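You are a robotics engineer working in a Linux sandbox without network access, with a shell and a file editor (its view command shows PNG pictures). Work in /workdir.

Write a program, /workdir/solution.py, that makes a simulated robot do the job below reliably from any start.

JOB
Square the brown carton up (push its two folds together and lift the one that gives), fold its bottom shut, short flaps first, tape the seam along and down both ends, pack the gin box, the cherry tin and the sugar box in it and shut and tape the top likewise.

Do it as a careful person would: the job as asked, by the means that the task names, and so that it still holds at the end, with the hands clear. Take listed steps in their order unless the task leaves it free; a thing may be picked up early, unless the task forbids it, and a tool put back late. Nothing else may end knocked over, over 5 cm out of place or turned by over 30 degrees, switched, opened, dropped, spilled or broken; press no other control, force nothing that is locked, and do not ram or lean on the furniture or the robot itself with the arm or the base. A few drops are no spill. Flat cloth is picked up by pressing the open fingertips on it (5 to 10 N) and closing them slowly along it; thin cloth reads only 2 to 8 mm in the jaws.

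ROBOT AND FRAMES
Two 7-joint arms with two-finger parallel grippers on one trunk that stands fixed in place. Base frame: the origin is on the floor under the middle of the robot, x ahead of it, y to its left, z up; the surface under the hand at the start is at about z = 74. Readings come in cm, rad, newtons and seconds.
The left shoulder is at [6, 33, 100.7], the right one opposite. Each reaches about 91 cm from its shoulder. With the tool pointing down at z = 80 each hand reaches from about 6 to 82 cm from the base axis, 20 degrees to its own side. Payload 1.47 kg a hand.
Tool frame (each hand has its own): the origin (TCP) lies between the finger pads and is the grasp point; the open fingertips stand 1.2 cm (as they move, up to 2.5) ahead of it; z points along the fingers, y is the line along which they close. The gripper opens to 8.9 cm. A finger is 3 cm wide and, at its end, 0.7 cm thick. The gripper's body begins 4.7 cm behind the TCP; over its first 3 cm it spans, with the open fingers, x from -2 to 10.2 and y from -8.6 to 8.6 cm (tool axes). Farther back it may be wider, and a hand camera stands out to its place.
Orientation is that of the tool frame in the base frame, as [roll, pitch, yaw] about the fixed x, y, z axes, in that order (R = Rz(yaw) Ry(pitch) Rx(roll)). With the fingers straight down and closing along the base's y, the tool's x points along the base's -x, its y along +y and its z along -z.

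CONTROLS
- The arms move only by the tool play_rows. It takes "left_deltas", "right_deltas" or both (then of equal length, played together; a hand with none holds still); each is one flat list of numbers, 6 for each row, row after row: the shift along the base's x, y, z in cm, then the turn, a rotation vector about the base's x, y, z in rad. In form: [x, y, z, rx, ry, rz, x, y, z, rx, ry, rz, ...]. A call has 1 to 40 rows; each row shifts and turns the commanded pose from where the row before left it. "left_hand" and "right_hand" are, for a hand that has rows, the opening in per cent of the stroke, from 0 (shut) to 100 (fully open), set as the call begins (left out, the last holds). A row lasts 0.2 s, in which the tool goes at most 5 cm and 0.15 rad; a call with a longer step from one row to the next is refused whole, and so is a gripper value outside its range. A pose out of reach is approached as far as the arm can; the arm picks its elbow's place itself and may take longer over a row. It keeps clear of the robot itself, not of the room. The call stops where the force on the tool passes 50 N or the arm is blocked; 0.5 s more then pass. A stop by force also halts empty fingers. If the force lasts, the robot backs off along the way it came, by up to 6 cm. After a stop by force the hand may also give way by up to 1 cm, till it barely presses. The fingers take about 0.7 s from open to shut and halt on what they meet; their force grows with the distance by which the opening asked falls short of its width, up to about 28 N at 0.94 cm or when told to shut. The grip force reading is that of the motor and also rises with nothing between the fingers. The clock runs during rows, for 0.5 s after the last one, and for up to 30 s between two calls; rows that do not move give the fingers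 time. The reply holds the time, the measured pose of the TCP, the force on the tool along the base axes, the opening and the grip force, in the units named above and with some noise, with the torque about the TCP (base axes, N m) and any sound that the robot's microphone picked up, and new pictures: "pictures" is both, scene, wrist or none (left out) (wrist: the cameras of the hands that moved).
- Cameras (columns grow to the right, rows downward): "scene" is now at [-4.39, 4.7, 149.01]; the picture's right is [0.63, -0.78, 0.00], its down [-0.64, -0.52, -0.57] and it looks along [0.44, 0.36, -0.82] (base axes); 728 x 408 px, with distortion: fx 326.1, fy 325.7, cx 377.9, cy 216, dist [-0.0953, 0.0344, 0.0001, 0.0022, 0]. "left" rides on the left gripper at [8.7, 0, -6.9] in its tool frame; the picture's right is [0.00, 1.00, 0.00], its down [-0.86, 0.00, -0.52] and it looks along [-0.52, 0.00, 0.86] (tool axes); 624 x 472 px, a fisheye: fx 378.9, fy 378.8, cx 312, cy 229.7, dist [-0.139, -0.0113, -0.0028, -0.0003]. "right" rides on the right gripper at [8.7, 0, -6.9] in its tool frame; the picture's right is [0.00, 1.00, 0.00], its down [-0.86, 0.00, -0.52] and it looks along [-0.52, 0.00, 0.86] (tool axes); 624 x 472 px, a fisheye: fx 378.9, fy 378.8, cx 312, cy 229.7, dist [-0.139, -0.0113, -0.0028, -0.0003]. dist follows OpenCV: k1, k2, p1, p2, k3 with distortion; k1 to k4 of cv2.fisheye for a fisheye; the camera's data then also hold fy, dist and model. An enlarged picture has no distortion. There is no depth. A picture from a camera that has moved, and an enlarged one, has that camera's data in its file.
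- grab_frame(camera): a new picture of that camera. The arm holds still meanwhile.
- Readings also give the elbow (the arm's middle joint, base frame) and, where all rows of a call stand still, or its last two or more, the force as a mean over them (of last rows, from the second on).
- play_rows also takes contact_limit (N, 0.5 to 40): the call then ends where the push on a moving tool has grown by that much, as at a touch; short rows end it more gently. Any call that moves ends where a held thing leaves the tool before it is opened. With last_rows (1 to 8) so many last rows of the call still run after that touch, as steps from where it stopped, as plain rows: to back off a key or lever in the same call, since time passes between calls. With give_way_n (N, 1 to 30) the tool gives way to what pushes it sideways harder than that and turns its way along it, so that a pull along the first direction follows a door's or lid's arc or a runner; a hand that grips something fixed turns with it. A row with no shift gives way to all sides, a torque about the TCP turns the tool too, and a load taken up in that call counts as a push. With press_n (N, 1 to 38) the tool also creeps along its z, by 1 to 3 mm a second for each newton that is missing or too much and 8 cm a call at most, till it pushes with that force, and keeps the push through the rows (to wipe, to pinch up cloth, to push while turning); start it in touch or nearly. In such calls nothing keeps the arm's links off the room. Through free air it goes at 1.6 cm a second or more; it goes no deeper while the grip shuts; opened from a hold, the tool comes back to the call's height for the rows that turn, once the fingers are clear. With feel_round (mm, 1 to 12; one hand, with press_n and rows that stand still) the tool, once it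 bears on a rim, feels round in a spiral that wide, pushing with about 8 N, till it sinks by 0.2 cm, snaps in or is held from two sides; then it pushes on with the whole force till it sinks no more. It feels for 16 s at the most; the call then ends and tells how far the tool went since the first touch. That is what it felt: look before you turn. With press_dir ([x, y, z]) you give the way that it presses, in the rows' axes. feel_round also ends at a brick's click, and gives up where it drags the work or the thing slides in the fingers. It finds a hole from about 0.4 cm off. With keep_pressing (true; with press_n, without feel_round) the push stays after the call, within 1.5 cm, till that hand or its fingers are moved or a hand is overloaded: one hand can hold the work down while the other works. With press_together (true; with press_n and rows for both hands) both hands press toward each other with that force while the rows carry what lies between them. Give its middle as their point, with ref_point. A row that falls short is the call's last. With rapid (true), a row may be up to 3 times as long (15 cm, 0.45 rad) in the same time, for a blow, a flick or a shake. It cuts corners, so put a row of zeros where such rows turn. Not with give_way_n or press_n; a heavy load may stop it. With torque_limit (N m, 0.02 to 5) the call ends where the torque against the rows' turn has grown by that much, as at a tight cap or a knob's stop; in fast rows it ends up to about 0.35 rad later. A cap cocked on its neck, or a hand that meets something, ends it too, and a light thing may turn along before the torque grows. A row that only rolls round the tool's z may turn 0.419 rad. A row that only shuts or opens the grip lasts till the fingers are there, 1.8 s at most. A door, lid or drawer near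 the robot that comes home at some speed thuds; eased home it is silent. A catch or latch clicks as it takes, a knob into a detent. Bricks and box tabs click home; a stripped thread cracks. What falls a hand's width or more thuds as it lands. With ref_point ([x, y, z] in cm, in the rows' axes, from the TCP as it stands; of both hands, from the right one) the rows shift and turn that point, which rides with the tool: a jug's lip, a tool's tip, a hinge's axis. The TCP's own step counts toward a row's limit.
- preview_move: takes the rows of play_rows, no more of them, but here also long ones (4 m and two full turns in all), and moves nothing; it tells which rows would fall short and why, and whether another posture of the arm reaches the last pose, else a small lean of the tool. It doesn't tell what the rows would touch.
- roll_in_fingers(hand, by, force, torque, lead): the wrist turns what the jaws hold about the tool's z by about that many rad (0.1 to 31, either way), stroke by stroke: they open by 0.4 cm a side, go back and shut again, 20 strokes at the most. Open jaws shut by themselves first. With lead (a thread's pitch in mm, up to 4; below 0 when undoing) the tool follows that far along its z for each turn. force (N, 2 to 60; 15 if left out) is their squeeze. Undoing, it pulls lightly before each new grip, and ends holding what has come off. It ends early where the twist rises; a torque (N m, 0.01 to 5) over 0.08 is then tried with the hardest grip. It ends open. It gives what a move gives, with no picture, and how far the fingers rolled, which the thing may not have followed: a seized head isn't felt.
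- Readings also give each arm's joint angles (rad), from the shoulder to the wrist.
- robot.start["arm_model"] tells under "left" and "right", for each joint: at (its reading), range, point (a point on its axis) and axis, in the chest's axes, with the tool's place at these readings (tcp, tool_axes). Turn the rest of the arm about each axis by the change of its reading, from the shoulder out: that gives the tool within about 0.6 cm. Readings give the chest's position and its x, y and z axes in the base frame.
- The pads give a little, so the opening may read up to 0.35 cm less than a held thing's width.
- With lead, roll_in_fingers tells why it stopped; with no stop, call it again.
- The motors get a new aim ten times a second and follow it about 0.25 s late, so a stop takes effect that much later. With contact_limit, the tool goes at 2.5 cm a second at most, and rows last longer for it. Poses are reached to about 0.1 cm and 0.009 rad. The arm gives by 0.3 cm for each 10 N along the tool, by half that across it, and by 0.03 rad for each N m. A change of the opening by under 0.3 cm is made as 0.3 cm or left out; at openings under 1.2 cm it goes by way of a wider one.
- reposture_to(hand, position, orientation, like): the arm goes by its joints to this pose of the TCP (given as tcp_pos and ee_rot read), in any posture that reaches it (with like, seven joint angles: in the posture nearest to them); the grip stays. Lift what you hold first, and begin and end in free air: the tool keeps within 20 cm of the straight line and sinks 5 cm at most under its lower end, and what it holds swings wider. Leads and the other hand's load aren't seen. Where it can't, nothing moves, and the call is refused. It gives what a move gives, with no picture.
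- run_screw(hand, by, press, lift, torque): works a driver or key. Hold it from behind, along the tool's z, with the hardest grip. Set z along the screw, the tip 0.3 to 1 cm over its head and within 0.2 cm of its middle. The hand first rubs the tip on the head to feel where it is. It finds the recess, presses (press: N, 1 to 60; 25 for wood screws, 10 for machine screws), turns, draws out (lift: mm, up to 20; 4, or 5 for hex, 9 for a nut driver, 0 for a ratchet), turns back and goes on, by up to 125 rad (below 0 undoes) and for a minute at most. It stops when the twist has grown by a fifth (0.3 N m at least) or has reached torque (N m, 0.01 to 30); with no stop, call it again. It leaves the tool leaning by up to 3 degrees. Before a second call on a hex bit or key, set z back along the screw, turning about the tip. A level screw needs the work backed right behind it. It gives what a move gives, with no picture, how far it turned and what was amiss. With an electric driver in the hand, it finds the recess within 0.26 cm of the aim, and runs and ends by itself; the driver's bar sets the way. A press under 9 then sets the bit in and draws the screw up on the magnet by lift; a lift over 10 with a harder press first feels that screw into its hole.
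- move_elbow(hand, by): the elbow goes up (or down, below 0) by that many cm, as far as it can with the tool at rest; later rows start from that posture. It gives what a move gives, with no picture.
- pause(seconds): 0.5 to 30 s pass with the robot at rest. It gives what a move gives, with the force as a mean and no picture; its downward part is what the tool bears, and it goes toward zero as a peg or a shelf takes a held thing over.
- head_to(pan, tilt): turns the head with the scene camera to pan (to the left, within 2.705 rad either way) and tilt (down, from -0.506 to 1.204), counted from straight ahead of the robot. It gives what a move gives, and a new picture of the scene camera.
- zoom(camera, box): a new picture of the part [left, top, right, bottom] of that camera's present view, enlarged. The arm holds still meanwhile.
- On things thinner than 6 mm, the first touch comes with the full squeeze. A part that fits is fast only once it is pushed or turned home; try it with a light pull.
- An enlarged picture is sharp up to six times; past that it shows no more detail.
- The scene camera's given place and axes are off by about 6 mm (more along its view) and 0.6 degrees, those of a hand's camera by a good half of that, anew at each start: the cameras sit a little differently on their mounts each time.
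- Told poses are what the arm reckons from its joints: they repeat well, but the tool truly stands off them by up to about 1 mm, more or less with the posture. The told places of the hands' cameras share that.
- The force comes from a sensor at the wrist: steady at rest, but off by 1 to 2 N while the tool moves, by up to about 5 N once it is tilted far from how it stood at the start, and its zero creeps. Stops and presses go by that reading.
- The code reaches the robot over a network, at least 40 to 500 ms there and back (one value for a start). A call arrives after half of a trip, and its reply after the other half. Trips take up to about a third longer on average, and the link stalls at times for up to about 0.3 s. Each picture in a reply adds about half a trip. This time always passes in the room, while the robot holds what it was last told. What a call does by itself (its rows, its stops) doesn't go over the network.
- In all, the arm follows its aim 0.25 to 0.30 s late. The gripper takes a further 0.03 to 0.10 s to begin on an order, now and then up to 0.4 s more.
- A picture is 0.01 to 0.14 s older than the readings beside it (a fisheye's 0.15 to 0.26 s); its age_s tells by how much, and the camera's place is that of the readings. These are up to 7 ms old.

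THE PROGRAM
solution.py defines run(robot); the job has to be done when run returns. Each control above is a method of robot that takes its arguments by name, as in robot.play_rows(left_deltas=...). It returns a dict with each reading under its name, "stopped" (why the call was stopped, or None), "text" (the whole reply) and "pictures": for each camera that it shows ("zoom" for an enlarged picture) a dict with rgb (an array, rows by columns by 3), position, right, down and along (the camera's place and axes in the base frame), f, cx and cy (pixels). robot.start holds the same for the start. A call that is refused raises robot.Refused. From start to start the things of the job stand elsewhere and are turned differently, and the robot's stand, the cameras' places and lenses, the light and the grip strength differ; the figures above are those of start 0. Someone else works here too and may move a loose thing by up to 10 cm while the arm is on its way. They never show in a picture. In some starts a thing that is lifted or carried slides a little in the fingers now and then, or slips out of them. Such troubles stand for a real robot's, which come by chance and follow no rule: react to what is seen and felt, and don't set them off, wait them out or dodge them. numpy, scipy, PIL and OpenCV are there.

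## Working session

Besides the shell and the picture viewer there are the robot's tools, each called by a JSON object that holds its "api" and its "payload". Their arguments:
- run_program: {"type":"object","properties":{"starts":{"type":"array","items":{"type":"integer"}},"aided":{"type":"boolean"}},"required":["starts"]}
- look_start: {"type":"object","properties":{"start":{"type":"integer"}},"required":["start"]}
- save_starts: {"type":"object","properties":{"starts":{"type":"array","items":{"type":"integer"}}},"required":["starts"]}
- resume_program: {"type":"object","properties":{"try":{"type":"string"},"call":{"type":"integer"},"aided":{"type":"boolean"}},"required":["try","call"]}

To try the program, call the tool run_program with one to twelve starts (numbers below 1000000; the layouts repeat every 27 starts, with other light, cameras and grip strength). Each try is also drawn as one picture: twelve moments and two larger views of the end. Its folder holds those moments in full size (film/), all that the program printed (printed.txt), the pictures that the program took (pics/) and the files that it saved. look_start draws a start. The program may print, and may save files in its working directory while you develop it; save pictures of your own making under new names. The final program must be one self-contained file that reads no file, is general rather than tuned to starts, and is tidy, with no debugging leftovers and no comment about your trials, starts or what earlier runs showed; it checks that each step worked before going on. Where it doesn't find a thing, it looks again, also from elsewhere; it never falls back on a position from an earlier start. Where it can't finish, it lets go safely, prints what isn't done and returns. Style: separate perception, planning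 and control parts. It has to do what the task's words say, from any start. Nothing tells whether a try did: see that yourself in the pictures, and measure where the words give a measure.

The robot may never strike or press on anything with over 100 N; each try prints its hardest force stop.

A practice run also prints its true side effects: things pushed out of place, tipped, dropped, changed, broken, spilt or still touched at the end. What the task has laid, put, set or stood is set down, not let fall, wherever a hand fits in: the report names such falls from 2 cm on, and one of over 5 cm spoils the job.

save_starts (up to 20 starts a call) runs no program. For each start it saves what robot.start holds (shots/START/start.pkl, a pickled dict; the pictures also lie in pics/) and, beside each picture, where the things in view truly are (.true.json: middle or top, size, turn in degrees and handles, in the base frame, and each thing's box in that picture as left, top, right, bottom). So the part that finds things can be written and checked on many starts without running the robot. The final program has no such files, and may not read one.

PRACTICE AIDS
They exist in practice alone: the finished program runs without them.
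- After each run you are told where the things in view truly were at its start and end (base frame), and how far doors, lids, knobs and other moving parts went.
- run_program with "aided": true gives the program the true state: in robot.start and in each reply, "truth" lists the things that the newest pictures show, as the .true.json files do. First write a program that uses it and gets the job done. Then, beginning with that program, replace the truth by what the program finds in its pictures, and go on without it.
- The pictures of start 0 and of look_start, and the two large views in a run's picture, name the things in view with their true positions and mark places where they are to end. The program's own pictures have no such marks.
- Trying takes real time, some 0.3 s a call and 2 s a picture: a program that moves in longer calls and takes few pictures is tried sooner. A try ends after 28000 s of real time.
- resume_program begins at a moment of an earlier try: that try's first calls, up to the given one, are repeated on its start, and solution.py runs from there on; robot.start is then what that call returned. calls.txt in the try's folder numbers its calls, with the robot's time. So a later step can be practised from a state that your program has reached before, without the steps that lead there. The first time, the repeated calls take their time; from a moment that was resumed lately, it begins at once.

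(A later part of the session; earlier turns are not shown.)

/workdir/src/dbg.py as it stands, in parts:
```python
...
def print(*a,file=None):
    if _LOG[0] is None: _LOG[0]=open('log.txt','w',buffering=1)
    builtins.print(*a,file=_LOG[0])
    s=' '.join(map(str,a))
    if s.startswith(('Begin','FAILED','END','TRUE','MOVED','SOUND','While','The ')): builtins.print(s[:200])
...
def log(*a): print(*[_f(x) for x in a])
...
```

```bash
cd /workdir; sed -n 331,680p src/p5_job.py; cat src/dbg.py
```

```text
        pin = plan_pin(self.shape, self.spot)
        if first:
            hands.move(pin['near'], grip=dict(left=STROKE))
            hands.ease(pin['down'], 15)
            show(hands, 'pinned')
        hands.ease(plan_for(pitch)['down'], grip={hand: 0})
        zero = hands.forces()
        plan = plan_long_flap(self.shape, self.spot, hand, pitch, hands.press([hand], -Z, 11, 1.4)[hand] - 0.2)
        hands.ease(plan['bend'], 16, step=0.8)
        show(hands, 'bent'); truth(hands)
        if hands.force(hand)[2] - zero[hand][2] < 1.5:
            raise Trouble('a flap was missed')
        hands.wait(2)
        hands.move(plan['back'], step=1.5)
        hands.move(plan['up'])
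        if first:
            hands.move(pin['up'])
        self.shape = self.shape.with_flaps(ONE_LONG_FOLDED if first else FOLDED)

    def turn(self, stance, target):
        """Turns the carton a quarter round by a long flap, into the stance."""
        hands = self.hands
        if self.shape.stance is not stance:
            self.shape = Carton(stance, self.shape.flaps, self.shape.other_flaps)
            self.spot = Spot(self.spot.x, self.spot.y, self.spot.yaw - 90)
        pitch = self.approach(lambda pitch: plan_turn(self.shape, self.spot, target, pitch), (0, 12, 24))
        plan = plan_turn(self.shape, self.spot, target, pitch)
        hands.grip('right', 4)
        hands.ease(plan['down'])
        if not 0.15 < hands.grip('right', 0) < 0.8:
            raise Trouble('the flap is not between the fingers')
        self.spot = self.spot.toward(target, 0.5)
        hands.move(plan['turn'], step=1.5, turn_step=0.1, carrying=True)
        show(hands, 'turned')
        hands.grip('right', 3)
        hands.move(plan['up'])
        self.spot = target
        self.find_carton()
        if self.spot.distance(target) > 3 or abs(self.spot.yaw - target.yaw) > 10:
            raise Trouble('the carton has not turned with the hand')

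    def turn_for_taping(self):
        self.look_round()
        shut = Carton(LENGTHWISE, SHUT, self.shape.other_flaps)

        def plan_for(spot):
            return {**plan_tape(shut, spot), 'hold': ways_of(plan_hold(shut, spot, 18))}
        self.turn(LENGTHWISE, self.choose(plan_for, tape_targets(self.room, self.things)))

    def turn_for_folding(self):
        self.turn(CROSSWISE, folding_target(self.room, bulks(self.things)))

    # ---- taping

    def gun_seat(self):
        """How far off its planned place in the hand the tape gun is seen."""
        place, tool = self.hands.pose('right')
        axes = tool @ GRASP_AXES.T
        return hub_offset(self.eyes.wrist('right'), place - axes @ GRASP, axes)

    def take_gun(self):
        """Takes the tape gun up; gives its seat in the hand."""
        hands = self.hands
        for _ in range(4):
            taking = ways_of(plan_gun(self.things[GUN], self.room))['right'][1:]
            whole = taking + ways_of(plan_tape(self.shape, self.spot))['right']
            self.swing('right', whole if hands.margin(dict(right=whole)) > 0 else taking)
            hands.grip('right', 5.5)
            if self.sight('right', GUN):
                break
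        else:
            raise Trouble('the tape gun does not stay in its place')
        plan = plan_gun(self.things[GUN], self.room)
        hands.move(plan['near'])
        hands.ease(plan['down'], 5, slack=1.0)
        hands.press(['right'], -Z, 4, 1.6)
        if abs(hands.grip('right', 0) - GRIPS[GUN]) > 0.3:
            hands.grip('right', 5.5)
            raise Trouble('the handle is not between the fingers')
        hands.note('right', GUN)
        self.gun_home, seat = self.gun_home or self.things[GUN], self.gun_seat()
        hands.move(plan['up'], step=2.5)
        return seat

    def carry_gun(self, way):
        """Takes the gun to the start of the way: straight there, unless the arm needs another posture for the way."""
        if self.hands.can_follow('right', way):
            self.hands.move(dict(right=way[:1]), step=2.5, turn_step=0.1)
        else:
            log('The gun has to swing', self.hands.joints('right'))
            self.swing('right', way)

    def ready_gun(self):
        """Brings the gun beside the carton; gives the force read in free air, with it slanted and upright."""
        weights, plan = [], plan_tape(self.shape, self.spot)
        self.carry_gun(ways_of(plan)['right'])
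        for stage in ('slanted', 'upright'):
            self.hands.move(plan[stage], step=2.5, turn_step=0.1, rest=3)
            weights.append((self.hands.aim['right'][1] @ GRASP_AXES.T, self.hands.force('right')))
        log('weights', weights[0][1], weights[1][1], self.hands.joints('right')); slip(self.hands)
        return weights

    def tape(self):
        """Holds the long flaps shut and lays a strip up the far wall, along the seam and down the near wall."""
        hands = self.hands
        self.put_gun_back()
        self.stand_back()
        seat = self.take_gun()
        roller = Roller(hands, self.ready_gun())
        pitch = self.approach(lambda pitch: plan_hold(self.shape, self.spot, pitch), (18, 26, 10))
        hold, plan = plan_hold(self.shape, self.spot, pitch), plan_tape(self.shape, self.spot)
        track = seam_track(self.shape, self.spot)
        hands.grip('left', 6)
        zero = hands.forces()
        hands.ease(hold['down'], 25)
        hands.ease(hold['shut'], 25, grip=dict(left=4))
        hands.press(['left'], -Z, 12, 1.0, zero)
        show(hands, 'held'); truth(hands)
        hands.move(plan['above'], step=2)
        slide = self.gun_seat() - seat
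        log('seat', seat, slide)
        if not hands.holds('right') or np.hypot(slide[0] / 1.5, slide[2]) > 0.9:
            raise Trouble('the tape gun has slid in the fingers')
        hands.ease(plan['enter'], 4)
        if not roller.feel(track['far_wall'][:1]):
            raise Trouble('the roller does not meet the carton')
        hands.heard('rip')
        roller.feel(track['far_wall'][1:])
        roller.run(track['far_edge'])
        begun = hands.heard('rip')
        roller.feel(track['start'])
        self.shape = self.shape.with_flaps(SHUT)
        hands.move(hold['lift'], step=1.0, grip=dict(left=4.6))
        hands.move(hold['aside'], step=1.5, grip=dict(left=0))
        hands.press(['left'], -Z, 10, 3.0)
        show(hands, 'aside'); truth(hands); slip(hands)
        roller.feel(track['seam'])
        roller.run(track['near_edge'])
        roller.feel(track['near_wall'])
        slip(hands)
        cut = hands.heard('snap') or any(roller.run([mark]) or hands.heard('snap') for mark in track['cut'])
        hands.move(plan['leave'], step=2)
        hands.move(hold['up'])
        if not (begun and cut):
            raise Trouble('the tape was not cut' if begun else 'the tape did not take on the far wall')
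        self.check_tape()

    def check_tape(self):
        self.stand_back()
        if min(taped_share(self.eyes.head(self.spot.world(self.shape.points * 1.2)), self.shape, self.spot)) < 0.7:
            raise Trouble('the strip is not all there')

    def put_gun_back(self):
        """Lays the gun down in its place, if the hand holds it. It may hang lower than it was grasped."""
        hands = self.hands
        if not hands.holds('right'):
            return
        self.things[GUN] = self.gun_home
        plan = plan_gun(self.gun_home, self.room)
        hands.move(plan_tape(self.shape, self.spot)['slanted'], step=2.5, turn_step=0.1)
        self.carry_gun(ways_of(plan)['right'])
        hands.move(plan['over'], step=2.5)
        slip(hands)
        if hands.move(plan['down'], contact_limit=8):
            hands.press(['right'], -Z, 4, 2)
        show(hands, 'laid')
        hands.grip('right', 5.5)
        hands.note('right', None)
        hands.move({'right': plan['over']['right'][1:]})

    def return_gun(self):
        """Lays the gun where it was taken from; takes it up again if it has come to lie elsewhere."""
        self.put_gun_back()
        self.sight('right', GUN)
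        gun, home = self.things[GUN], self.gun_home
        if gun.distance(home) > 3 or abs(wrap(gun.yaw - home.yaw)) > 15:
            self.take_gun()
            raise Trouble('the tape gun is not back in its place')
        self.gun_home = None

    # ---- packing

    def tip_on_end(self):
        self.look_round()
        target = packing_target(self.room, bulks(self.things))
        self.tip(Carton(ON_END, OPEN, SHUT), Spot(max(target.x, 48), target.y, 0))

    def tip_upright(self):
        self.tip(Carton(LENGTHWISE, OPEN, SHUT), packing_target(self.room, bulks(self.things)))

    def around(self, name):
        """All that stands round a good."""
        others = {other: spot for other, spot in self.things.items() if other != name}
        return bulks(others) + fixtures(self.room) + self.obstacles()[1:]

    def choose_grasp(self, name, spot, needed):
        """A way to take a good up at the spot that leaves the hand and the arm the needed room, if there is one."""
        for grasp in grasps(name, spot, self.around(name), needed)[:6]:
            if self.hands.margin(ways_of(plan_pick(name, grasp))) > 0.6 + needed:
                return grasp

    def choose_drag(self, name):
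        """Which good to slide where, for the hand to get at the named one."""
        spot = self.things[name]
        for target in drag_targets(name, spot, self.room, self.around(name)):
            if self.choose_grasp(name, target, 1.5):
                return name, target
        for other in sorted(set(self.things) - {name, GUN}, key=lambda other: spot.distance(self.things[other])):
            start = self.things[other]
            for target in drag_targets(other, start, self.room, self.around(other)):
                if target.distance(spot) > start.distance(spot) + 7:
                    return other, target
        raise Trouble(f'there is no getting at the {name}')

    def drag(self, name, target):
        hands = self.hands
        log('drag', name, self.things[name], target)
        slants = [(lean, pitch) for lean in (10, 22) for pitch in (10, 22, 34, 44)]
        slant = self.choose(lambda slant: plan_drag(name, self.things[name], target, *slant), slants)
        plan = plan_drag(name, self.things[name], target, *slant)
        self.swing('left', ways_of(plan)['left'])
        hands.move(plan['over'], grip=dict(left=STROKE))
        if self.sight('left', name):
            plan = plan_drag(name, self.things[name], target, *slant)
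            hands.move(plan['near'], grip=dict(left=0), rest=3)
            hands.ease(plan['down'], 5, slack=1.0)
            hands.drag(plan['slide'], 6)
            self.things[name] = target
            hands.move(plan['up'])

    def pick(self, name):
        """Takes a good up, after making room for the hand if need be."""
        hands, opening = self.hands, GOODS[name][1] + 1.5
        for _ in range(8):
            grasp = self.choose_grasp(name, self.things[name], 0.4)
            log('grasp', name, grasp)
            if grasp is None:
                self.drag(*self.choose_drag(name))
                continue
            plan = plan_pick(name, grasp)
            self.swing('left', ways_of(plan)['left'])
            hands.move(plan['over'], grip=dict(left=opening))
            if self.sight('left', name):
                break
            if self.in_carton(name):
                return
        else:
            raise Trouble(f'the {name} could not be got at')
        seen = self.things[name]
        self.things[name] = Spot(seen.x, seen.y, grasp.yaw + wrap(seen.yaw - grasp.yaw, SHAPES[name].period))
        plan = plan_pick(name, self.things[name])
        hands.move(plan['near'])
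        hands.ease(plan['down'], 5)
        if abs(hands.grip('left', 0) - GRIPS[name]) > 0.5:
            hands.grip('left', opening)
            raise Trouble(f'the {name} is not between the fingers')
        hands.note('left', name)
        hands.move(plan['up'])
        show(hands, 'picked'); in_hand(self, name)

    def put_good_back(self):
        hands, name = self.hands, self.hands.holds('left')
        if name is None:
            return
        plan = plan_pick(name, self.things[name])
        self.swing('left', ways_of(plan)['left'])
        hands.move(plan['over'])
        hands.move(plan['down'], contact_limit=4)
        hands.grip('left', GOODS[name][1] + 1.5)
        hands.note('left', None)
        hands.move(plan['up'])

    def place(self, name):
        hands = self.hands
        self.approach(lambda _: plan_place(name, self.spot, self.mirror), [None])
        in_hand(self, name)
        plan = plan_place(name, self.spot, self.mirror)
        hands.move(plan['near'])
        hands.ease(plan['down'], 5, slack=1.5)
        show(hands, 'down')
        if not hands.holds('left'):
            raise Trouble(f'the {name} has slipped out')
        hands.grip('left', GOODS[name][1] + 0.6)
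        hands.note('left', None)
        hands.move(plan['up'], step=2)
        self.things[name] = slot(name, self.spot, self.mirror)
        share = share_seen(self.eyes.wrist('left'), name, self.things[name], FLOOR)
        log('seen', share); goods(self)
        if share < 0.2:
            self.find(name)

    def pack(self, name):
        self.put_good_back()
        self.stand_back()
        if self.mirror is None:
            self.mirror = max(MIRRORS, key=lambda mirror: min(
                self.hands.margin(ways_of(plan_place(good, self.spot, mirror))) for good in SLOTS))
        if not self.in_carton(name):
            self.pick(name)
        if self.hands.holds('left'):
            self.place(name)
        if not self.in_carton(name):
            raise Trouble(f'the {name} is not in the carton')
        del self.things[name]
        self.packed.append(name)

    def in_carton(self, name):
        return np.all(np.abs(self.spot.local(self.things[name].foot)[:2]) < (LONG, SHORT))

    def steps(self):
        """The parts of the job in their order, each with its steps."""
        return [
            ('finding the things', [self.survey]),
            ('squaring the carton up', [self.square]),
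            ('folding its bottom shut', [self.stand_up, self.fold_short_flaps, self.turn_for_taping, self.fold_long_flaps]),
            ('taping its bottom', [self.tape, self.return_gun]),
            ('turning it over', [self.tip_on_end, self.tip_upright]),
            *[(f'packing the {name}', [partial(self.pack, name)]) for name in SLOTS],
            ('folding its top shut', [self.turn_for_folding, self.fold_short_flaps, self.turn_for_taping,
                                      partial(self.fold_long_flap, 'right'), partial(self.fold_long_flap, 'left')]),
            ('taping its top', [self.tape, self.return_gun]),
            ('taking the hands away', [self.park]),
        ]

    def achieve(self, step):
        """Does a step, and begins it anew if it runs into trouble."""
        for attempt in range(1, TRIES + 1):
            try:
                if attempt > 1:
                    self.withdraw()
                return step()
            except Trouble as trouble:
                if attempt == TRIES:
                    raise
                print(f'Beginning a step anew: {trouble}.')
                troubled(self)


TRIES = 5


import pickle, base64, time, traceback, sys, builtins
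_LOG=[None]
def print(*a,file=None):
    if _LOG[0] is None: _LOG[0]=open('log.txt','w',buffering=1)
    builtins.print(*a,file=_LOG[0])
    s=' '.join(map(str,a))
    if s.startswith(('Begin','FAILED','END','TRUE','MOVED','SOUND','While','The ')): builtins.print(s[:200])
np.set_printoptions(precision=2,suppress=True,linewidth=200)
def _f(x):
    if isinstance(x,(float,np.floating)): return round(float(x),2)
    if isinstance(x,Spot): return '(%.1f %.1f %.1f)'%(x.x,x.y,x.yaw)
    return x
def log(*a): print(*[_f(x) for x in a])
def show(h,tag=''):
    L=h.reply
    print(tag,'t',L['time_s'],*[f"| {k[0]} {L[k+'_tcp_pos']} F{L[k+'_wrist_force']} w{L[k+'_gripper_width']}" for k in HANDS])
def _T(r): return {t['name']:t for t in r.get('truth',[])}
def _tl(T):
    s=' '.join(f"{n[13:].replace(' flap','').replace('bottom','B').replace('top','T').replace(' ','').replace('wall','W').replace('front','f').replace('back','b').replace('left','l').replace('right','r')}={t['now']:.0f}" for n,t in sorted(T.items()) if 'now' in t and abs(t['now'])>1.5)
    c=T.get('brown carton'); return s+' | '+str(c and (c['centre'],c['yaw'],c['tilt']))
def truth(h,tag='',cam='scene',quiet=False):
    if not AIDED[0]: return {}
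    T=_T(h.robot.grab_frame(camera=cam))
    if not quiet: print('  #',tag,_tl(T))
    return T
def check(job,m):
    spot=m.spot if m else job.spot
    T=_T(job.eyes.robot.last); o=''
    W=[T.get('brown carton'+n) for n in ('',' back wall',' left wall',' right wall')]
    for a,b in ((0,1),(2,3)):
        if W[a] and W[b] and isinstance(job.shape,Carton):
            c=(np.array(W[a]['centre'])+W[b]['centre'])/2; o='err %.2f %.2f z%.1f yaw %.1f'%(spot.x-c[0],spot.y-c[1],c[2],wrap(spot.yaw-bearing(np.array(W[a]['centre'])-W[b]['centre']),90))
    if isinstance(job.shape,Sleeve) and W[0]:
        y=W[0]['yaw']; c=np.array(W[0]['centre'])+heading(y)*8.1; o='err %.2f %.2f yaw %.1f'%(spot.x-c[0],spot.y-c[1],wrap(spot.yaw-y,90))
    log('carton',job.spot,'->',spot,m and 'q%.2f h%.2f k%.2f'%(m.quality,m.hidden,m.kept),o)
def check_all(job):
    T=_T(job.eyes.robot.last); log('room',job.room.front,job.room.left,job.room.leaflet,'fix',*job.eyes.fix.values())
    for n,p in job.things.items():
        t=T.get('red '+n if n==GUN else n)
        if t: b=t['handles'][0] if n==GUN else t['centre']; log(' ',n,p,'err',p.x-b[0],p.y-b[1],wrap(p.yaw-t['yaw'],SHAPES[n].period))
    check(job,None)
def goods(job):
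    T=_T(job.eyes.robot.last)
    for n in GOODS:
        if n in T: log('  ',n,job.spot.local(np.array(T[n]['centre'])),wrap(T[n]['yaw']-job.spot.yaw,180),T[n]['tilt'])
def slip(h):
    if not AIDED[0]: return
    t=_T(h.robot.grab_frame(camera='right')).get('red tape gun')
    if not t: print('  slip: no gun'); return
    p,R=h.pose('right'); F=R@GRASP_AXES.T
    c=F.T@(np.array(t['centre'])-p)+GRASP; g=F.T@(np.array(t['handles'][0])-p)+GRASP; d=c-g
    print('  slip h',g,'about v %.1f about w %.1f'%(np.degrees(np.arctan2(d[2],d[0])),np.degrees(np.arctan2(d[1],d[0]))-10.4))
def swung(hand,margin,q,n):
    if margin<1 or n>1: log('swing',hand,margin,q,n)
def rolled(r,mark):
    h=r.hands; o=[l for l in h.reply['text'].split('\n') if 'heard' in l]
    log('  roll',mark.point,round(float(np.degrees(np.arcsin(mark.axes[2,1])))),'F',r.force(mark.axes),'err',r.error,*o)
def in_hand(job,name):
    if not AIDED[0]: return
    h=job.hands; t=_T(h.robot.grab_frame(camera='left')).get(name)
    if t:
        p,R=h.pose('left'); p0,R0=hold_pose(name,Spot(0,0,0)); d=R0@R.T@(np.array(t['centre'])-p)+p0-Z*(TABLE+GOODS[name][2]/2)
        log('  in hand',d,'yaw',wrap(t['yaw']-bearing(R[:,0]),180),'tilt',t['tilt'])
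def troubled(job):
    print(traceback.format_exc(limit=-2)); show(job.hands,'TROUBLE'); truth(job.hands,'TROUBLE')
AIDED=[False]
class Proxy:
    def __init__(s,robot,n): s.r=robot; s.n=n; s.start=s.last=robot.start; s.Refused=robot.Refused; AIDED[0]='truth' in robot.start; s.seen={}; s.job=None; s.quiet=set()
    def __getattr__(s,k):
        f=getattr(s.r,k)
        def g(**kw):
            s.n+=1; s.last=r=f(**kw)
            if k=='preview_move':
                if 'every row is in' not in r['text']: print('preview',r['text'][:500])
                return r
            for l in r['text'].split('\n'):
                if 'leant' in l: print('SOUND',s.n,l,r.get('left_joint angles'),r.get('right_joint angles'))
                if 'heard' in l and not set(l[6:].replace(',',' ').split())<={'rip','snap'}: print('SOUND',s.n,l)
            if k in('play_rows','reposture_to') and s.job.things:
                for hd in HANDS:
                    q=np.array([r[hd+'_joint angles']]); G=s.job.hands.arms[hd].balls(q); c=np.concatenate([g[0] for g in G],1); rr=np.concatenate([g[1] for g in G])
                    for nm,b in zip(('leaf','win'),fixtures(s.job.room)):
                        d=(b.distance(c)-rr)[0]+.5
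                        if d.min()<0.7: print('  close',s.n,hd,nm,'ball',d.argmin(),round(d.min(),1),q[0])
            for n,t in _T(r).items():
                if n in GOODS or n=='red tape gun':
                    if sys._getframe(4).f_code.co_name=='drag' or sys._getframe(5).f_code.co_name=='drag': s.quiet.add(n)
                    c=np.array(t['centre']); m=n.replace('red ','')
                    if n in s.seen and np.linalg.norm(c-s.seen[n])>1 and m not in s.job.hands.held.values() and m not in s.job.packed and m not in s.quiet: print('TRUE MOVE',s.n,n,s.seen[n],c,t['yaw'],t['tilt'])
                    s.seen[n]=c; s.quiet.discard(m)
            s.quiet|=set(s.job.hands.held.values())
            return r
        return g
def run(robot):
    robot=Proxy(robot,0); job=robot.job=Job(robot); first=0; notes=[]
    if CK:
        ck=pickle.loads(base64.b64decode(CK)); robot.n=ck['n']; first=ck['k']+1
        mk=lambda v: Spot(*v)
        st=lambda m:[s for s in (LYING,CROSSWISE,LENGTHWISE,ON_END) if np.allclose(s,m)][0]
        job.things={n:mk(v) for n,v in ck['things'].items()}; job.spot=mk(ck['spot']); job.shape=FLAT if ck['shape'] is None else Carton(st(ck['shape'][0]),*ck['shape'][1:])
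        r=ck['room']; job.hands.room=Room(r[0],r[1],mk(r[2])); job.hands.aim=ck['aim']; job.eyes.front=r[0]; job.eyes.fix=ck['fix']; job.eyes.wide=dict(ck['wide'],rgb=np.zeros(ck['wide']['rgb'],np.uint8))
        for k,v in ck['more'].items(): setattr(job,k,v)
        if ck['k'] in (6,18): job.hands.note('right',GUN); job.gun_home=job.things[GUN]
    steps=[s for _,part in job.steps() for s in part]; T0=time.time()
    for k in range(first,len(steps)):
        step=steps[k]; name=getattr(step,'__name__',None) or step.func.__name__+' '+step.args[0]; t0=time.time(); print('==',k,name,'call',robot.n,'t',job.hands.reply['time_s'])
        try: job.achieve(step)
        except Exception:
            print(traceback.format_exc(limit=-3)); truth(job.hands,'FAILED'); print('FAILED in',k,name); break
        t=lambda p:(p.x,p.y,p.yaw)
        pickle.dump(dict(n=robot.n,k=k,things={n:t(p) for n,p in job.things.items()},spot=t(job.spot),shape=None if job.shape is FLAT else (job.shape.stance,job.shape.flaps,job.shape.other_flaps),
            room=(job.room.front,job.room.left,t(job.room.leaflet)),aim=job.hands.aim,fix=job.eyes.fix,wide={**{a:b for a,b in job.eyes.wide.items() if a!='rgb'},'rgb':job.eyes.wide['rgb'].shape},
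            more=dict(packed=job.packed,mirror=job.mirror)),open(f'ck{k}.pkl','wb'))
        if k==LAST: break
    print('END after',k,name,'call',robot.n,'real %.0f'%(time.time()-T0))
```

```bash
cd /workdir; grep -n -B14 -A6 'leant' runs/057_start5/log.txt | cut -c1-260 | head -70; cat dev/mockall.sh; cat /tmp/t6.py; sed -n 1,200p dev/mock.py
```

```text
135-   sugar box [ 1.54 34.73  1.7 ] -60.69 0
136-   cherry tin [-7.52  2.31  2.7 ] -78.69 0
137-== 12 pack sugar box call 255 t 520.1
138-carton (48.1 4.3 -1.3) -> (48.1 4.4 -1.3) q0.87 h0.00 k1.00 
139-grasp sugar box None
140-drag sugar box (50.6 38.9 -61.9) (54.2 36.2 -61.9)
141-choose [ 1.41  1.51 -0.52 -5.53  3.81]
142-sight sugar box (50.6 38.9 -61.9) (50.6 39.1 -62.9) 0.86 0.0
143-drag t 538.7 | l [54.18, 36.8, 80.3] F[-1.9, 1.8, 6.4] w0.0 | r [22.98, -33.02, 116.03] F[0.0, -0.2, 0.1] w4.96
144-grasp sugar box (54.2 36.2 -61.9)
145-swing left 0.46 [ 0.17  0.04 -0.18  1.87  0.01  1.22 -1.08] 1
146-  close 269 left win ball 1 -0.1 [-0.11  0.2   0.07  2.12 -0.02  0.82 -1.11]
147-sight sugar box (54.2 36.2 -61.9) (54.2 36.3 -61.3) 0.92 0.0
148-  close 271 left win ball 1 -0.3 [-0.11  0.29  0.07  2.16 -0.03  0.69 -1.1 ]
149:SOUND 272 the left forearm leant on something, up to 8 N [-0.105, 0.384, 0.065, 2.171, -0.038, 0.586, -1.087] [-0.506, -0.972, 0.185, 2.169, 0.164, 1.934, -0.6]
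150-  close 272 left win ball 1 -0.5 [-0.1   0.38  0.07  2.17 -0.04  0.59 -1.09]
151:SOUND 273 the left forearm leant on something, up to 6 N [-0.105, 0.382, 0.065, 2.173, -0.04, 0.583, -1.087] [-0.506, -0.972, 0.185, 2.169, 0.164, 1.934, -0.6]
152-  close 273 left win ball 1 -0.5 [-0.1   0.38  0.07  2.17 -0.04  0.58 -1.09]
153-picked t 556.8 | l [54.83, 32.94, 100.6] F[0.4, -0.1, -0.7] w5.0 | r [23.0, -33.01, 116.03] F[-0.1, -0.3, 0.4] w4.96
154-  in hand [-0.05  0.    0.11] yaw 0.71 tilt 0
155-choose [6.12]
156-carton (48.1 4.4 -1.3) -> (49.6 4.5 -1.6) q0.87 h0.05 k0.98 err 1.26 0.22 z79.2 yaw 0.1
157-  in hand [ 0.03 -0.08  0.18] yaw 0.39 tilt 0
cd /workdir; export OMP_NUM_THREADS=1; (python3 dev/mock.py $(seq 0 13) > /tmp/m0.txt 2>&1 &  python3 dev/mock.py $(seq 14 26) > /tmp/m1.txt 2>&1; wait); cat /tmp/m0.txt /tmp/m1.txt | grep -v "^   sim" | sed -E 's/ front.*//' | cut -c1-140 | awk '/^start/{printf "\n%s:",$2;next}{$1=$1;printf " [%s]",$0}'
import sys,pickle; a=sys.argv[1:]; sys.argv=['x']
exec(open('/workdir/dev/mock.py').read())
def swung(hand,margin,q,n):
    if margin<1.5: print('    swing',hand,round(margin,1),q.round(1),n,[f.function for f in inspect.stack()[3:6]])
S.swung=swung
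def log(*a):
    if a[0] in('grasp',) or a[0]=='choose' and a[1].max()<2: print('    ',*[S._f(x) for x in a])
S.log=log
for n in a: print(L[int(n)][1]); trial(int(n))
import sys,pickle,time,inspect,traceback,builtins
sys.path.insert(0,'/workdir')
import solution as S
from solution import *
print=builtins.print
L=pickle.load(open('/workdir/dev/layouts.pkl','rb')); RM=pickle.load(open('/workdir/dev/rooms.pkl','rb'))
V='-v' in sys.argv
for n in 'rivals log show truth slip goods check check_all in_hand troubled swung rolled'.split(): setattr(S,n,(lambda *a,**k:None))
if V: S.log=lambda *a: print('    ',*[S._f(x) for x in a])
S.print=lambda *a: print('   !',*a)
def why(a,q,room):
    q=q[None]; (l,r),(h,hr)=a.balls(q); e,er=np.concatenate([l,h],1),np.r_[r,hr]; lf,w=(b.distance(e)-er+.5 for b in fixtures(room))
    T=dict(sing=12*(np.hypot(np.sin(q[:,1:2]),np.cos(q[:,2:3]))-.25),win=w+3*np.minimum(w-1.5,0),leaf=lf+3*np.minimum(lf-1.5,0),mast=np.hypot(e[...,0]+8,e[...,1])-er-6,table=l[...,2]-r-TABLE-6,lim=25*np.minimum(q-a.low,a.high-q),stretch=25*(q[:,3:4]-.35),upset=25*(a.forward(q)[1][:,2:]@a.load.top+.25))
    k=min(T,key=lambda k:T[k].min()); return k+str(T[k].argmin())
class Mock:
    class Refused(Exception): pass
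    def __init__(s,st):
        s.start=st; s.arms={h:Arm(st,h) for h in HANDS}; s.q={h:np.array(st[h+'_joint angles'],float) for h in HANDS}
        s.cmd={h:s.fk(h) for h in HANDS}; s.t=0; s.reset(); s.w=dict(left=8.9,right=8.9)
    def reset(s): s.m={}; s.why={}
    def low(s,k,v): s.m[k]=min(s.m.get(k,99),float(v))
    def fk(s,h): p,R,_,_=s.arms[h].forward(s.q[h][None]); return p[0],R[0]
    def note(s,h):
        a=s.arms[h]; m=a.margin(s.q[h][None],s.job.room)[0]
        if m<s.m.get(h[0],99): s.why[h[0]]=why(a,s.q[h],s.job.room)+'/'+inspect.stack()[1].function[:4]
        s.low(h[0],m)
        B={k:s.arms[k].balls(s.q[k][None]) for k in HANDS}
        c={k:np.vstack([g[0][0] for g in B[k]]) for k in HANDS}; r={k:np.concatenate([g[1] for g in B[k]]) for k in HANDS}
        D=np.linalg.norm(c['left'][:,None]-c['right'][None],axis=-1)-r['left'][:,None]-r['right'][None]
        if D.min()+2<s.m.get('arms',99): s.why['arms']='%d-%d/'%np.unravel_index(D.argmin(),D.shape)+inspect.stack()[1].function[:4]
        s.low('arms',D.min()+2)
        j=s.job; T={n:p for n,p in j.things.items() if n not in j.hands.held.values() and n not in s.busy}
        P=hand_points(s.fk(h),s.w[h]); s.low('things',clearance(P,bulks(T))+1)
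        s.low('fix',clearance(P,fixtures(j.room)))
        if any(f.function in('drag','pick','take_gun','put_gun_back') and 'self' in f.frame.f_locals and f.frame.f_locals['self'] is j for f in inspect.stack(0)[:8]): s.low('carton',clearance(P,j.obstacles()[1:])+.5)
        if j.hands.held.get(h)==GUN:
            p,R=s.fk(h); G=p+(np.vstack([SHAPES[GUN].points-Z*2.9,block((3,3,5.5),ROLLER)])-GRASP)@(R@GRASP_AXES.T).T
            s.low('gunfix',clearance(G,fixtures(j.room)))
    def reply(s):
        o=dict(stopped=None,text='heard: rip snap' if s.snap else 'heard: rip',time_s=s.t)
        for h in HANDS:
            p,R=s.fk(h); o[h+'_tcp_pos']=p; o[h+'_ee_rot']=Rotation.from_matrix(R).as_euler('xyz'); o[h+'_joint angles']=s.q[h]; o[h+'_gripper_width']=s.w[h]
        return o
    snap=False; busy=()
    def play_rows(s,**k):
        for h in HANDS:
            if h+'_hand' in k: s.w[h]=k[h+'_hand']*.089
            if s.job.hands.held[h] and h+'_hand' not in k: s.w[h]=GRIPS[s.job.hands.held[h]]
        rows={h:np.reshape(k[h+'_deltas'],(-1,6)) for h in HANDS if h+'_deltas' in k}
        for i in range(len(next(iter(rows.values())))):
            d=0.2
            for h,r in rows.items():
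                assert np.linalg.norm(r[i,:3])<=5 and np.linalg.norm(r[i,3:])<=.15
                s.cmd[h]=s.cmd[h][0]+r[i,:3],Rotation.from_rotvec(r[i,3:]).as_matrix()@s.cmd[h][1]
                q,short=s.arms[h].solve(s.cmd[h],s.q[h][None],4); s.low('jump',1.5-np.abs(q[0]-s.q[h]).max()*2); s.q[h]=q[0]; s.low('short'+h[0],1.3-short[0]); s.note(h)
                if 'contact_limit' in k: d=max(d,np.linalg.norm(r[i,:3])/2.5)
            s.t+=d
        s.t+=.8; s.snap=s.job.hands.held.get('right')==GUN and 32<np.degrees(np.arcsin((s.cmd['right'][1]@GRASP_AXES.T)[2,1]))<40 and s.cmd['right'][0][2]<TABLE+s.job.shape.top+12
        return s.reply()
    def reposture_to(s,hand,position,orientation,like):
        s.cmd[hand]=np.array(position),Rotation.from_euler('xyz',orientation).as_matrix(); q0=s.q[hand]; q1=np.array(like)
        if s.job.hands.held[hand]==GUN and '-g' in sys.argv: print('   gun',q0.round(1),q1.round(1))
        for f in np.linspace(0,1,12): s.q[hand]=q0+(q1-q0)*f; s.note(hand)
        s.t+=3.5; return s.reply()
    def preview_move(s,right_deltas):
        way=[s.cmd['right']]
        for r in np.reshape(right_deltas,(-1,6)): way.append((way[-1][0]+r[:3],Rotation.from_rotvec(r[3:]).as_matrix()@way[-1][1]))
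        m=s.arms['right'].follow(s.q['right'][None],way,s.job.room)[0][0]
        if m<-3: print('   gun swings')
        return dict(text='every row is in reach' if m>=-3 else '')
    def pause(s,seconds): s.t+=seconds; return s.reply()
def trial(n):
    st=pickle.load(open(f'/workdir/shots/{n}/start.pkl','rb')); r=Mock(st); job=r.job=Job(r); h=job.hands
    T=L[n][1]; f=T['flat carton']
    def survey():
        job.park(); h.room=Room(RM[n][0],RM[n][1],Spot(*RM[n][2])); job.things={k:Spot(**v) for k,v in T.items() if k!='flat carton'}; job.spot=Spot(f['x'],f['y'],f['yaw']+90)
        for hand,names in (('left',GOODS),('right',[GUN])):
            for side in (90,-90): job.swing(hand,[look_pose([middle_of(k,job.things[k]) for k in names],job.room,side,job.obstacles())])
            job.park(hand)
    job.survey=survey
    def confirm(a,t): job.shape,job.spot=a,t
    job.confirm=confirm; job.find_carton=job.look_round=lambda:None; job.check_tape=lambda:job.park()
    job.gun_seat=lambda:np.zeros(3)
    def sight(hand,name):
        r.busy=(name,); p,R=r.fk(hand); C=np.array([[0,1,0],[-.86,0,-.52],[-.52,0,.86]]); pic=dict(st['pictures'][hand]); pic.update(position=p+R@(8.7,0,-6.9),right=R@C[0],down=R@C[1],along=R@C[2])
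        px=View(pic).project(job.things[name].world(SHAPES[name].points)); ins=((px>0)&(px<(624,400))).all(1).mean()
        if ins<.8: print('   view',name,'%.2f'%ins)
        return True
    job.sight=sight; S.share_seen=lambda *a:1; job.eyes.wrist=lambda h:None
    h.forces=lambda:dict.fromkeys(HANDS,np.zeros(3)); h.force=lambda k:np.array([0,20*SIDES[k],20.])
    def press(hands,way,force,reach,zero=None): h.move({k:[shifted(h.aim[k],way*.5)] for k in hands}); return dict.fromkeys(hands,.5)
    h.press=press; Roller.adjust=lambda s,m:(s.run([m]),True)[1]
    def grip(hand,w):
        h.move({hand:[h.aim[hand]]},grip={hand:w},rest=4); fr=inspect.stack()[1]
        r.w[hand]=h.reply[hand+'_gripper_width']=w=w if w else {'turn':.36,'take_gun':2.2}.get(fr.function) or GRIPS[fr.frame.f_locals['name']]; return w
    h.grip=grip; h.heard=lambda s: s=='rip' or np.degrees(np.arcsin((h.aim['right'][1]@GRASP_AXES.T)[2,1]))<40
    od=job.drag
    def drag(name,t): print('   drag',name,S._f(job.things[name]),S._f(t)); od(name,t)
    job.drag=drag
    t0=time.time(); print('start',n,'front %.0f left %.0f back %.0f'%(RM[n][0],RM[n][1],Room(0,0,Spot(*RM[n][2])).back))
    for k,step in enumerate(s for _,part in job.steps() for s in part):
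        name=getattr(step,'__name__',None) or step.func.__name__+' '+step.args[0]; r.reset(); t1=time.time()
        if 'gun' not in name: r.busy=()
        if V: print('  ==',k,name)
        try: step()
        except Trouble as e: print('  ',k,name,'TROUBLE',e); break
        bad=' '.join('%s=%.1f %s'%(a,b,r.why.get(a,'')) for a,b in r.m.items() if b<(0.5 if a in('l','r','jump') else 1) and not(k==0 and b>-.5))
        if bad or V: print('  ',k,name,S._f(job.spot),bad,*(['cpu %.0f'%(time.time()-t1)] if V else []))
    print('   sim %.0f cpu %.0f'%(r.t,time.time()-t0),flush=True)
for a in sys.argv[1:]:
    if a[0]!='-': trial(int(a))
```

```bash
cd /workdir; python3 - <<'E'
import glob,re,collections,numpy as np
R=collections.defaultdict(list)
for f in sorted(glob.glob('runs/05[5-7]_*/log.txt')):
    step=None;i=0
    for l in open(f):
        if l.startswith('=='): step=' '.join(l.split()[1:3]); i=0
        m=re.match(r'carton \((.*?)\) -> \((.*?)\) q(\S+) h(\S+) k(\S+) (err (\S+) (\S+).*yaw (\S+))?',l)
        if m:
            a=np.array(m[1].split(),float); b=np.array(m[2].split(),float)
            R[(int(step.split()[0]),step,i)].append((float(m[4]),float(m[5]),np.hypot(*(a-b)[:2]),np.hypot(float(m[7]),float(m[8])) if m[6] else np.nan)); i+=1
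for k in sorted(R):
    v=np.array(R[k])
    if len(v)<5: continue
    acc=v[v[:,0]<=.2]
    print(k[1:],len(v),'h med %.2f'%np.median(v[:,0]),'kept min %.2f'%v[:,1].min(),'| accepted',len(acc),*(('shift med %.1f max %.1f'%(np.median(acc[:,2]),acc[:,2].max()),'err med %.2f max %.2f'%(np.nanmedian(acc[:,3]),np.nanmax(acc[:,3]))) if len(acc) and np.isfinite(acc[:,3]).any() else ()))
E
sed -n '/== 10/,/== 13/p' runs/057_start9/log.txt | cut -c1-200
```

```text
('1 square', 0) 20 h med 0.01 kept min 1.00 | accepted 20 shift med 0.1 max 0.2 err med 0.21 max 0.35
('1 square', 1) 19 h med 0.01 kept min 0.97 | accepted 19 shift med 0.3 max 0.8 err med 0.13 max 0.34
('1 square', 2) 19 h med 0.00 kept min 1.00 | accepted 19 shift med 0.0 max 0.2 err med 0.14 max 0.25
('2 stand_up', 0) 19 h med 0.00 kept min 1.00 | accepted 19 shift med 0.1 max 0.2 err med 0.20 max 0.36
('2 stand_up', 1) 19 h med 0.00 kept min 0.99 | accepted 19 shift med 0.3 max 0.4 err med 0.29 max 0.55
('3 fold_short_flaps', 0) 19 h med 0.00 kept min 0.52 | accepted 19 shift med 0.1 max 7.0 err med 0.30 max 0.58
('4 turn_for_taping', 0) 19 h med 0.10 kept min 0.99 | accepted 17 shift med 0.2 max 0.4 err med 0.55 max 0.73
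('4 turn_for_taping', 1) 19 h med 0.01 kept min 0.96 | accepted 19 shift med 0.8 max 1.1 err med 0.38 max 0.70
('5 fold_long_flaps', 0) 19 h med 0.00 kept min 1.00 | accepted 19 shift med 0.1 max 0.2 err med 0.33 max 0.57
('6 tape', 0) 19 h med 0.00 kept min 0.99 | accepted 19 shift med 0.1 max 0.2 err med 0.36 max 0.48
('6 tape', 1) 19 h med 0.24 kept min 0.99 | accepted 3 shift med 0.1 max 0.1 err med 0.37 max 0.52
('6 tape', 2) 19 h med 0.00 kept min 0.96 | accepted 19 shift med 0.2 max 1.0 err med 0.27 max 0.62
('8 tip_on_end', 0) 18 h med 0.00 kept min 1.00 | accepted 18 shift med 0.0 max 0.1 err med 0.29 max 0.54
('8 tip_on_end', 1) 18 h med 0.00 kept min 0.95 | accepted 18 shift med 0.4 max 1.9 err med 0.45 max 1.87
('9 tip_upright', 0) 18 h med 0.00 kept min 1.00 | accepted 18 shift med 0.1 max 0.2 err med 0.48 max 1.87
('9 tip_upright', 1) 18 h med 0.00 kept min 0.98 | accepted 18 shift med 0.2 max 1.3 err med 0.18 max 1.00
('10 pack', 0) 18 h med 0.00 kept min 1.00 | accepted 18 shift med 0.1 max 0.1 err med 0.13 max 0.13
('10 pack', 1) 18 h med 0.12 kept min 0.98 | accepted 18 shift med 0.9 max 1.7 err med 0.87 max 1.35
('11 pack', 0) 17 h med 0.00 kept min 0.97 | accepted 17 shift med 0.9 max 1.6 err med 0.15 max 0.15
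('11 pack', 1) 17 h med 0.04 kept min 0.96 | accepted 12 shift med 0.7 max 1.4 err med 0.96 max 1.22
('12 pack', 0) 17 h med 0.00 kept min 0.98 | accepted 17 shift med 0.4 max 1.0 err med 0.16 max 0.16
('12 pack', 1) 16 h med 0.15 kept min 0.97 | accepted 12 shift med 0.6 max 1.6 err med 0.82 max 1.40
('13 turn_for_folding', 0) 16 h med 0.38 kept min 0.97 | accepted 0
('13 turn_for_folding', 1) 16 h med 0.01 kept min 0.93 | accepted 16 shift med 0.8 max 1.4 err med 0.31 max 0.39
('14 fold_short_flaps', 0) 16 h med 0.00 kept min 1.00 | accepted 16 shift med 0.1 max 0.1 err med 0.23 max 0.35
('15 turn_for_taping', 0) 16 h med 0.17 kept min 0.97 | accepted 14 shift med 0.2 max 0.3 err med 0.37 max 0.48
('15 turn_for_taping', 1) 16 h med 0.01 kept min 0.98 | accepted 16 shift med 0.3 max 0.7 err med 0.34 max 0.54
('16 fold_long_flap', 0) 16 h med 0.00 kept min 0.99 | accepted 16
('16 fold_long_flap', 1) 16 h med 0.05 kept min 0.99 | accepted 16 shift med 0.4 max 0.6 err med 0.35 max 0.55
('17 fold_long_flap', 0) 16 h med 0.00 kept min 0.97 | accepted 16
('17 fold_long_flap', 1) 16 h med 0.02 kept min 0.99 | accepted 16 shift med 0.3 max 0.7 err med 0.31 max 0.51
('18 tape', 0) 16 h med 0.00 kept min 0.93 | accepted 16
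('18 tape', 1) 16 h med 0.38 kept min 0.98 | accepted 3
('18 tape', 2) 16 h med 0.00 kept min 0.98 | accepted 14 shift med 0.2 max 0.5 err med 0.23 max 0.47
== 10 pack gin box call 308 t 631.5
carton (51.8 4.3 1.2) -> (51.9 4.3 1.0) q0.95 h0.00 k1.00 
grasp gin box (65.5 31.2 -19.6)
sight gin box (65.5 31.2 -19.6) (65.5 31.0 -20.1) 0.91 0.0
picked t 655.9 | l [58.67, 29.54, 100.57] F[0.3, 0.8, -3.2] w5.47 | r [23.01, -33.04, 116.02] F[0.1, 0.2, 0.1] w4.97
  in hand [-0.09  0.01  0.  ] yaw 0.11 tilt 0
choose [7.83]
carton (51.9 4.3 1.0) -> (53.2 4.4 1.7) q0.92 h0.10 k0.99 err 1.30 -0.02 z79.2 yaw 0.1
  in hand [-0.07 -0.03 -0.04] yaw -0.65 tilt 0
STOP stopped in row 8 (left hand): the force on the tool changed by as much as was asked; the commanded pose now lies on the row's line, as far along as the tool got
at t 673.2 | l [53.06, 6.04, 77.86] F[0.1, 0.9, -2.4] w5.47 | r [23.0, -33.04, 116.02] F[0.0, 0.1, 0.0] w4.97
down t 673.2 | l [53.06, 6.04, 77.86] F[0.1, 0.9, -2.4] w5.47 | r [23.0, -33.04, 116.02] F[0.0, 0.1, 0.0] w4.97
seen 0.73
   gin box [0.72 0.55 2.4 ] -48.7 0
   sugar box [-0.92 26.11  1.7 ] 87.3 0
   cherry tin [ 3.59 36.68  2.  ] 23.3 0
== 11 pack cherry tin call 328 t 678.9
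carton (53.2 4.4 1.7) -> (51.9 4.3 1.1) q0.86 h0.00 k0.98 
grasp cherry tin (55.7 41.3 -70.0)
swing left 4.85 [-0.17 -0.94  0.09  2.18  0.07  1.91 -0.36] 2
swing left 3.4 [-2.02 -0.52  1.81  1.71  0.13  1.36 -1.45] 2
sight cherry tin (55.7 41.3 6.1) (55.7 41.1 3.3) 0.96 0.0
picked t 701.5 | l [55.87, 38.58, 100.76] F[-0.6, 1.4, -1.9] w5.54 | r [22.99, -33.04, 116.02] F[-0.1, 0.1, 0.1] w4.97
  in hand [-0.05 -0.07 -0.04] yaw -85.39 tilt 0
choose [7.95]
carton (51.9 4.3 1.1) -> (53.0 4.7 2.6) q0.94 h0.25 k0.98 err 1.06 0.22 z79.2 yaw 0.9
  in hand [-0.02 -0.02 -0.07] yaw -84.88 tilt 0
STOP stopped in row 7 (left hand): the force on the tool changed by as much as was asked; the commanded pose now lies on the row's line, as far along as the tool got
at t 716.4 | l [59.25, 6.35, 81.38] F[0.1, 1.5, -1.9] w5.54 | r [22.99, -33.04, 116.02] F[-0.2, 0.1, 0.0] w4.97
Beginning a step anew: something is in the way of a hand.
Traceback (most recent call last):
  File "solution.py", line 1967, in place
    hands.ease(plan['down'], 5, slack=1.5)
    ~~~~~~~~~~^^^^^^^^^^^^^^^^^^^^^^^^^^^^
  File "solution.py", line 1266, in ease
    raise Trouble('something is in the way of a hand')
<run_path>.Trouble: something is in the way of a hand

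TROUBLE t 716.4 | l [59.25, 6.35, 81.38] F[0.1, 1.5, -1.9] w5.54 | r [22.99, -33.04, 116.02] F[-0.2, 0.1, 0.0] w4.97
  # TROUBLE bB=90 bW=88 fB=90 lB=90 lW=92 rB=90 rW=92 | ([51.9, -3.7, 79.2], -179.0, 90)
STOP stopped in row 3 (left hand): the force on the tool changed by as much as was asked; the commanded pose now lies on the row's line, as far along as the tool got
at t 740.5 | l [55.86, 40.61, 78.45] F[-0.5, 0.5, -0.7] w5.51 | r [22.99, -33.04, 116.02] F[0.0, 0.0, 0.0] w4.97
carton (51.9 4.3 1.1) -> (51.9 4.3 1.2) q0.86 h0.00 k1.00 
grasp cherry tin (55.7 41.1 -70.0)
sight cherry tin (55.7 41.1 -69.7) (55.5 41.3 -69.2) 0.96 0.0
picked t 765.6 | l [55.67, 38.75, 100.98] F[-0.1, 1.1, -2.0] w5.51 | r [22.99, -33.04, 116.02] F[0.0, 0.0, 0.0] w4.97
  in hand [-0.02  0.02 -0.16] yaw -80.58 tilt 0
choose [7.95]
carton (51.9 4.3 1.2) -> (52.9 4.6 2.4) q0.95 h0.26 k0.98 err 0.99 0.20 z79.2 yaw 0.8
  in hand [-0.06  0.02 -0.17] yaw -80.22 tilt 0
STOP stopped in row 7 (left hand): the force on the tool changed by as much as was asked; the commanded pose now lies on the row's line, as far along as the tool got
at t 779.8 | l [59.13, 6.34, 81.5] F[0.0, 1.5, -2.4] w5.51 | r [23.0, -33.04, 116.02] F[0.1, -0.1, 0.3] w4.97
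Beginning a step anew: something is in the way of a hand.
Traceback (most recent call last):
  File "solution.py", line 1967, in place
    hands.ease(plan['down'], 5, slack=1.5)
    ~~~~~~~~~~^^^^^^^^^^^^^^^^^^^^^^^^^^^^
  File "solution.py", line 1266, in ease
    raise Trouble('something is in the way of a hand')
<run_path>.Trouble: something is in the way of a hand

TROUBLE t 779.8 | l [59.13, 6.34, 81.5] F[0.0, 1.5, -2.4] w5.51 | r [23.0, -33.04, 116.02] F[0.1, -0.1, 0.3] w4.97
  # TROUBLE bB=90 bW=88 fB=90 lB=90 lW=92 rB=90 rW=92 | ([51.9, -3.7, 79.2], -179.0, 90)
STOP stopped in row 3 (left hand): the force on the tool changed by as much as was asked; the commanded pose now lies on the row's line, as far along as the tool got
at t 805.0 | l [55.61, 40.71, 77.8] F[-0.8, 1.0, -1.2] w5.51 | r [22.99, -33.04, 116.02] F[0.1, -0.1, -0.3] w4.97
carton (51.9 4.3 1.2) -> (51.8 4.3 0.9) q0.86 h0.00 k1.00 
grasp cherry tin (55.5 41.3 -70.0)
sight cherry tin (55.5 41.3 -70.2) (55.3 41.1 -68.7) 0.96 0.0
picked t 829.6 | l [55.46, 38.69, 100.81] F[-0.2, 0.9, -1.9] w5.51 | r [23.0, -33.04, 116.02] F[0.1, -0.3, 0.0] w4.97
  in hand [-0.03 -0.07 -0.69] yaw -81.1 tilt 0
choose [7.95]
carton (51.8 4.3 0.9) -> (53.0 4.6 2.4) q0.94 h0.27 k0.99 err 1.05 0.20 z79.2 yaw 0.8
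  in hand [-0.23 -0.06 -0.71] yaw -80.7 tilt 0
STOP stopped in row 7 (left hand): the force on the tool changed by as much as was asked; the commanded pose now lies on the row's line, as far along as the tool got
at t 842.9 | l [59.15, 6.48, 82.01] F[0.4, 1.7, -2.4] w5.51 | r [22.98, -33.03, 116.02] F[0.5, -0.4, 0.1] w4.97
Beginning a step anew: something is in the way of a hand.
Traceback (most recent call last):
  File "solution.py", line 1967, in place
    hands.ease(plan['down'], 5, slack=1.5)
    ~~~~~~~~~~^^^^^^^^^^^^^^^^^^^^^^^^^^^^
  File "solution.py", line 1266, in ease
    raise Trouble('something is in the way of a hand')
<run_path>.Trouble: something is in the way of a hand

TROUBLE t 842.9 | l [59.15, 6.48, 82.01] F[0.4, 1.7, -2.4] w5.51 | r [22.98, -33.03, 116.02] F[0.5, -0.4, 0.1] w4.97
  # TROUBLE bB=90 bW=88 fB=90 lB=90 lW=92 rB=90 rW=92 | ([51.9, -3.7, 79.2], -179.0, 90)
STOP stopped in row 3 (left hand): the force on the tool changed by as much as was asked; the commanded pose now lies on the row's line, as far along as the tool got
at t 866.7 | l [55.49, 40.71, 78.5] F[-0.3, 1.2, -1.5] w5.51 | r [22.98, -33.03, 116.02] F[0.2, 0.0, -0.3] w4.97
carton (51.8 4.3 0.9) -> (51.9 4.3 1.2) q0.87 h0.00 k1.00 
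grasp cherry tin (55.3 41.1 -70.0)
sight cherry tin (55.3 41.1 -69.7) (55.2 41.2 -70.0) 0.95 0.0
picked t 891.4 | l [55.32, 38.57, 100.79] F[-0.2, 0.5, -1.8] w5.51 | r [22.98, -33.03, 116.02] F[-0.2, -0.2, -0.1] w4.97
  in hand [-0.04 -0.03  0.03] yaw -80.7 tilt 0
choose [7.95]
carton (51.9 4.3 1.2) -> (53.1 4.7 2.5) q0.94 h0.24 k0.98 err 1.16 0.21 z79.2 yaw 0.9
  in hand [-0.1  -0.1  -0.03] yaw -81.22 tilt 0
STOP stopped in row 8 (left hand): the force on the tool changed by as much as was asked; the commanded pose now lies on the row's line, as far along as the tool got
at t 906.3 | l [59.17, 6.58, 78.07] F[1.4, 1.2, -0.8] w5.51 | r [22.98, -33.03, 116.02] F[0.0, 0.0, 0.2] w4.97
down t 906.3 | l [59.17, 6.58, 78.07] F[1.4, 1.2, -0.8] w5.51 | r [22.98, -33.03, 116.02] F[0.0, 0.0, 0.2] w4.97
seen 0.94
   gin box [2.02 0.63 2.4 ] -48.21 0
   sugar box [ 0.16 26.17  1.7 ] 87.79 0
   cherry tin [7.77 2.51 2.7 ] -44.21 0
== 12 pack sugar box call 419 t 911.9
carton (51.9 4.3 1.2) -> (51.9 4.3 1.2) q0.84 h0.00 k1.00 
grasp sugar box (51.5 30.6 -90.2)
sight sugar box (51.5 30.6 -90.2) (51.4 30.6 -90.5) 0.88 0.0
SOUND 428 heard: thud
STOP stopped in row 7 (left hand): the held thing left the tool; the commanded pose is now the measured one
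at t 931.1 | l [51.33, 27.94, 95.01] F[0.1, 1.1, -0.9] w0.0 | r [22.99, -33.03, 116.02] F[0.1, -0.2, 0.0] w4.97
Beginning a step anew: a move did not get to its end: stopped in row 7 (left hand): the held thing left the tool; the commanded pose is now the measured one.
Traceback (most recent call last):
  File "solution.py", line 1946, in pick
    hands.move(plan['up'])
    ~~~~~~~~~~^^^^^^^^^^^^
  File "solution.py", line 1255, in move
    raise Trouble(f'a move did not get to its end: {stopped}')
<run_path>.Trouble: a move did not get to its end: stopped in row 7 (left hand): the held thing left the tool; the commanded pose is now the measured one

TROUBLE t 931.1 | l [51.33, 27.94, 95.01] F[0.1, 1.1, -0.9] w0.0 | r [22.99, -33.03, 116.02] F[0.1, -0.2, 0.0] w4.97
  # TROUBLE bB=90 bW=88 fB=90 lB=90 lW=92 rW=92 | ([51.9, -3.8, 79.2], -179.0, 90)
carton (51.9 4.3 1.2) -> (51.9 4.3 1.0) q0.83 h0.00 k1.00 
grasp sugar box (51.4 30.6 -90.5)
sight sugar box (51.4 30.6 -90.5) (51.4 30.2 -87.3) 0.88 0.0
picked t 955.8 | l [51.47, 26.67, 100.7] F[0.6, 1.0, -2.2] w5.0 | r [22.99, -33.03, 116.02] F[0.1, -0.4, -0.1] w4.97
  in hand [-0.03 -0.   -0.09] yaw -0.68 tilt 0
choose [7.44]
carton (51.9 4.3 1.0) -> (53.2 4.5 2.3) q0.76 h0.20 k0.97 err 1.29 0.06 z79.2 yaw 0.7
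  in hand [-0.12  0.03 -0.13] yaw -0.84 tilt 0
STOP stopped in row 8 (left hand): the force on the tool changed by as much as was asked; the commanded pose now lies on the row's line, as far along as the tool got
at t 972.9 | l [46.45, 2.7, 77.97] F[0.8, 1.1, -0.2] w5.0 | r [22.98, -33.03, 116.02] F[0.0, -0.1, -0.2] w4.97
down t 972.9 | l [46.45, 2.7, 77.97] F[0.8, 1.1, -0.2] w5.0 | r [22.98, -33.03, 116.02] F[0.0, -0.1, -0.2] w4.97
seen 0.97
   gin box [2.02 0.66 2.4 ] -47.97 0
   sugar box [-6.64 -2.59  2.5 ] 45.03 0
   cherry tin [7.75 2.57 2.7 ] -43.97 0
== 13 turn_for_folding call 450 t 978.5
```

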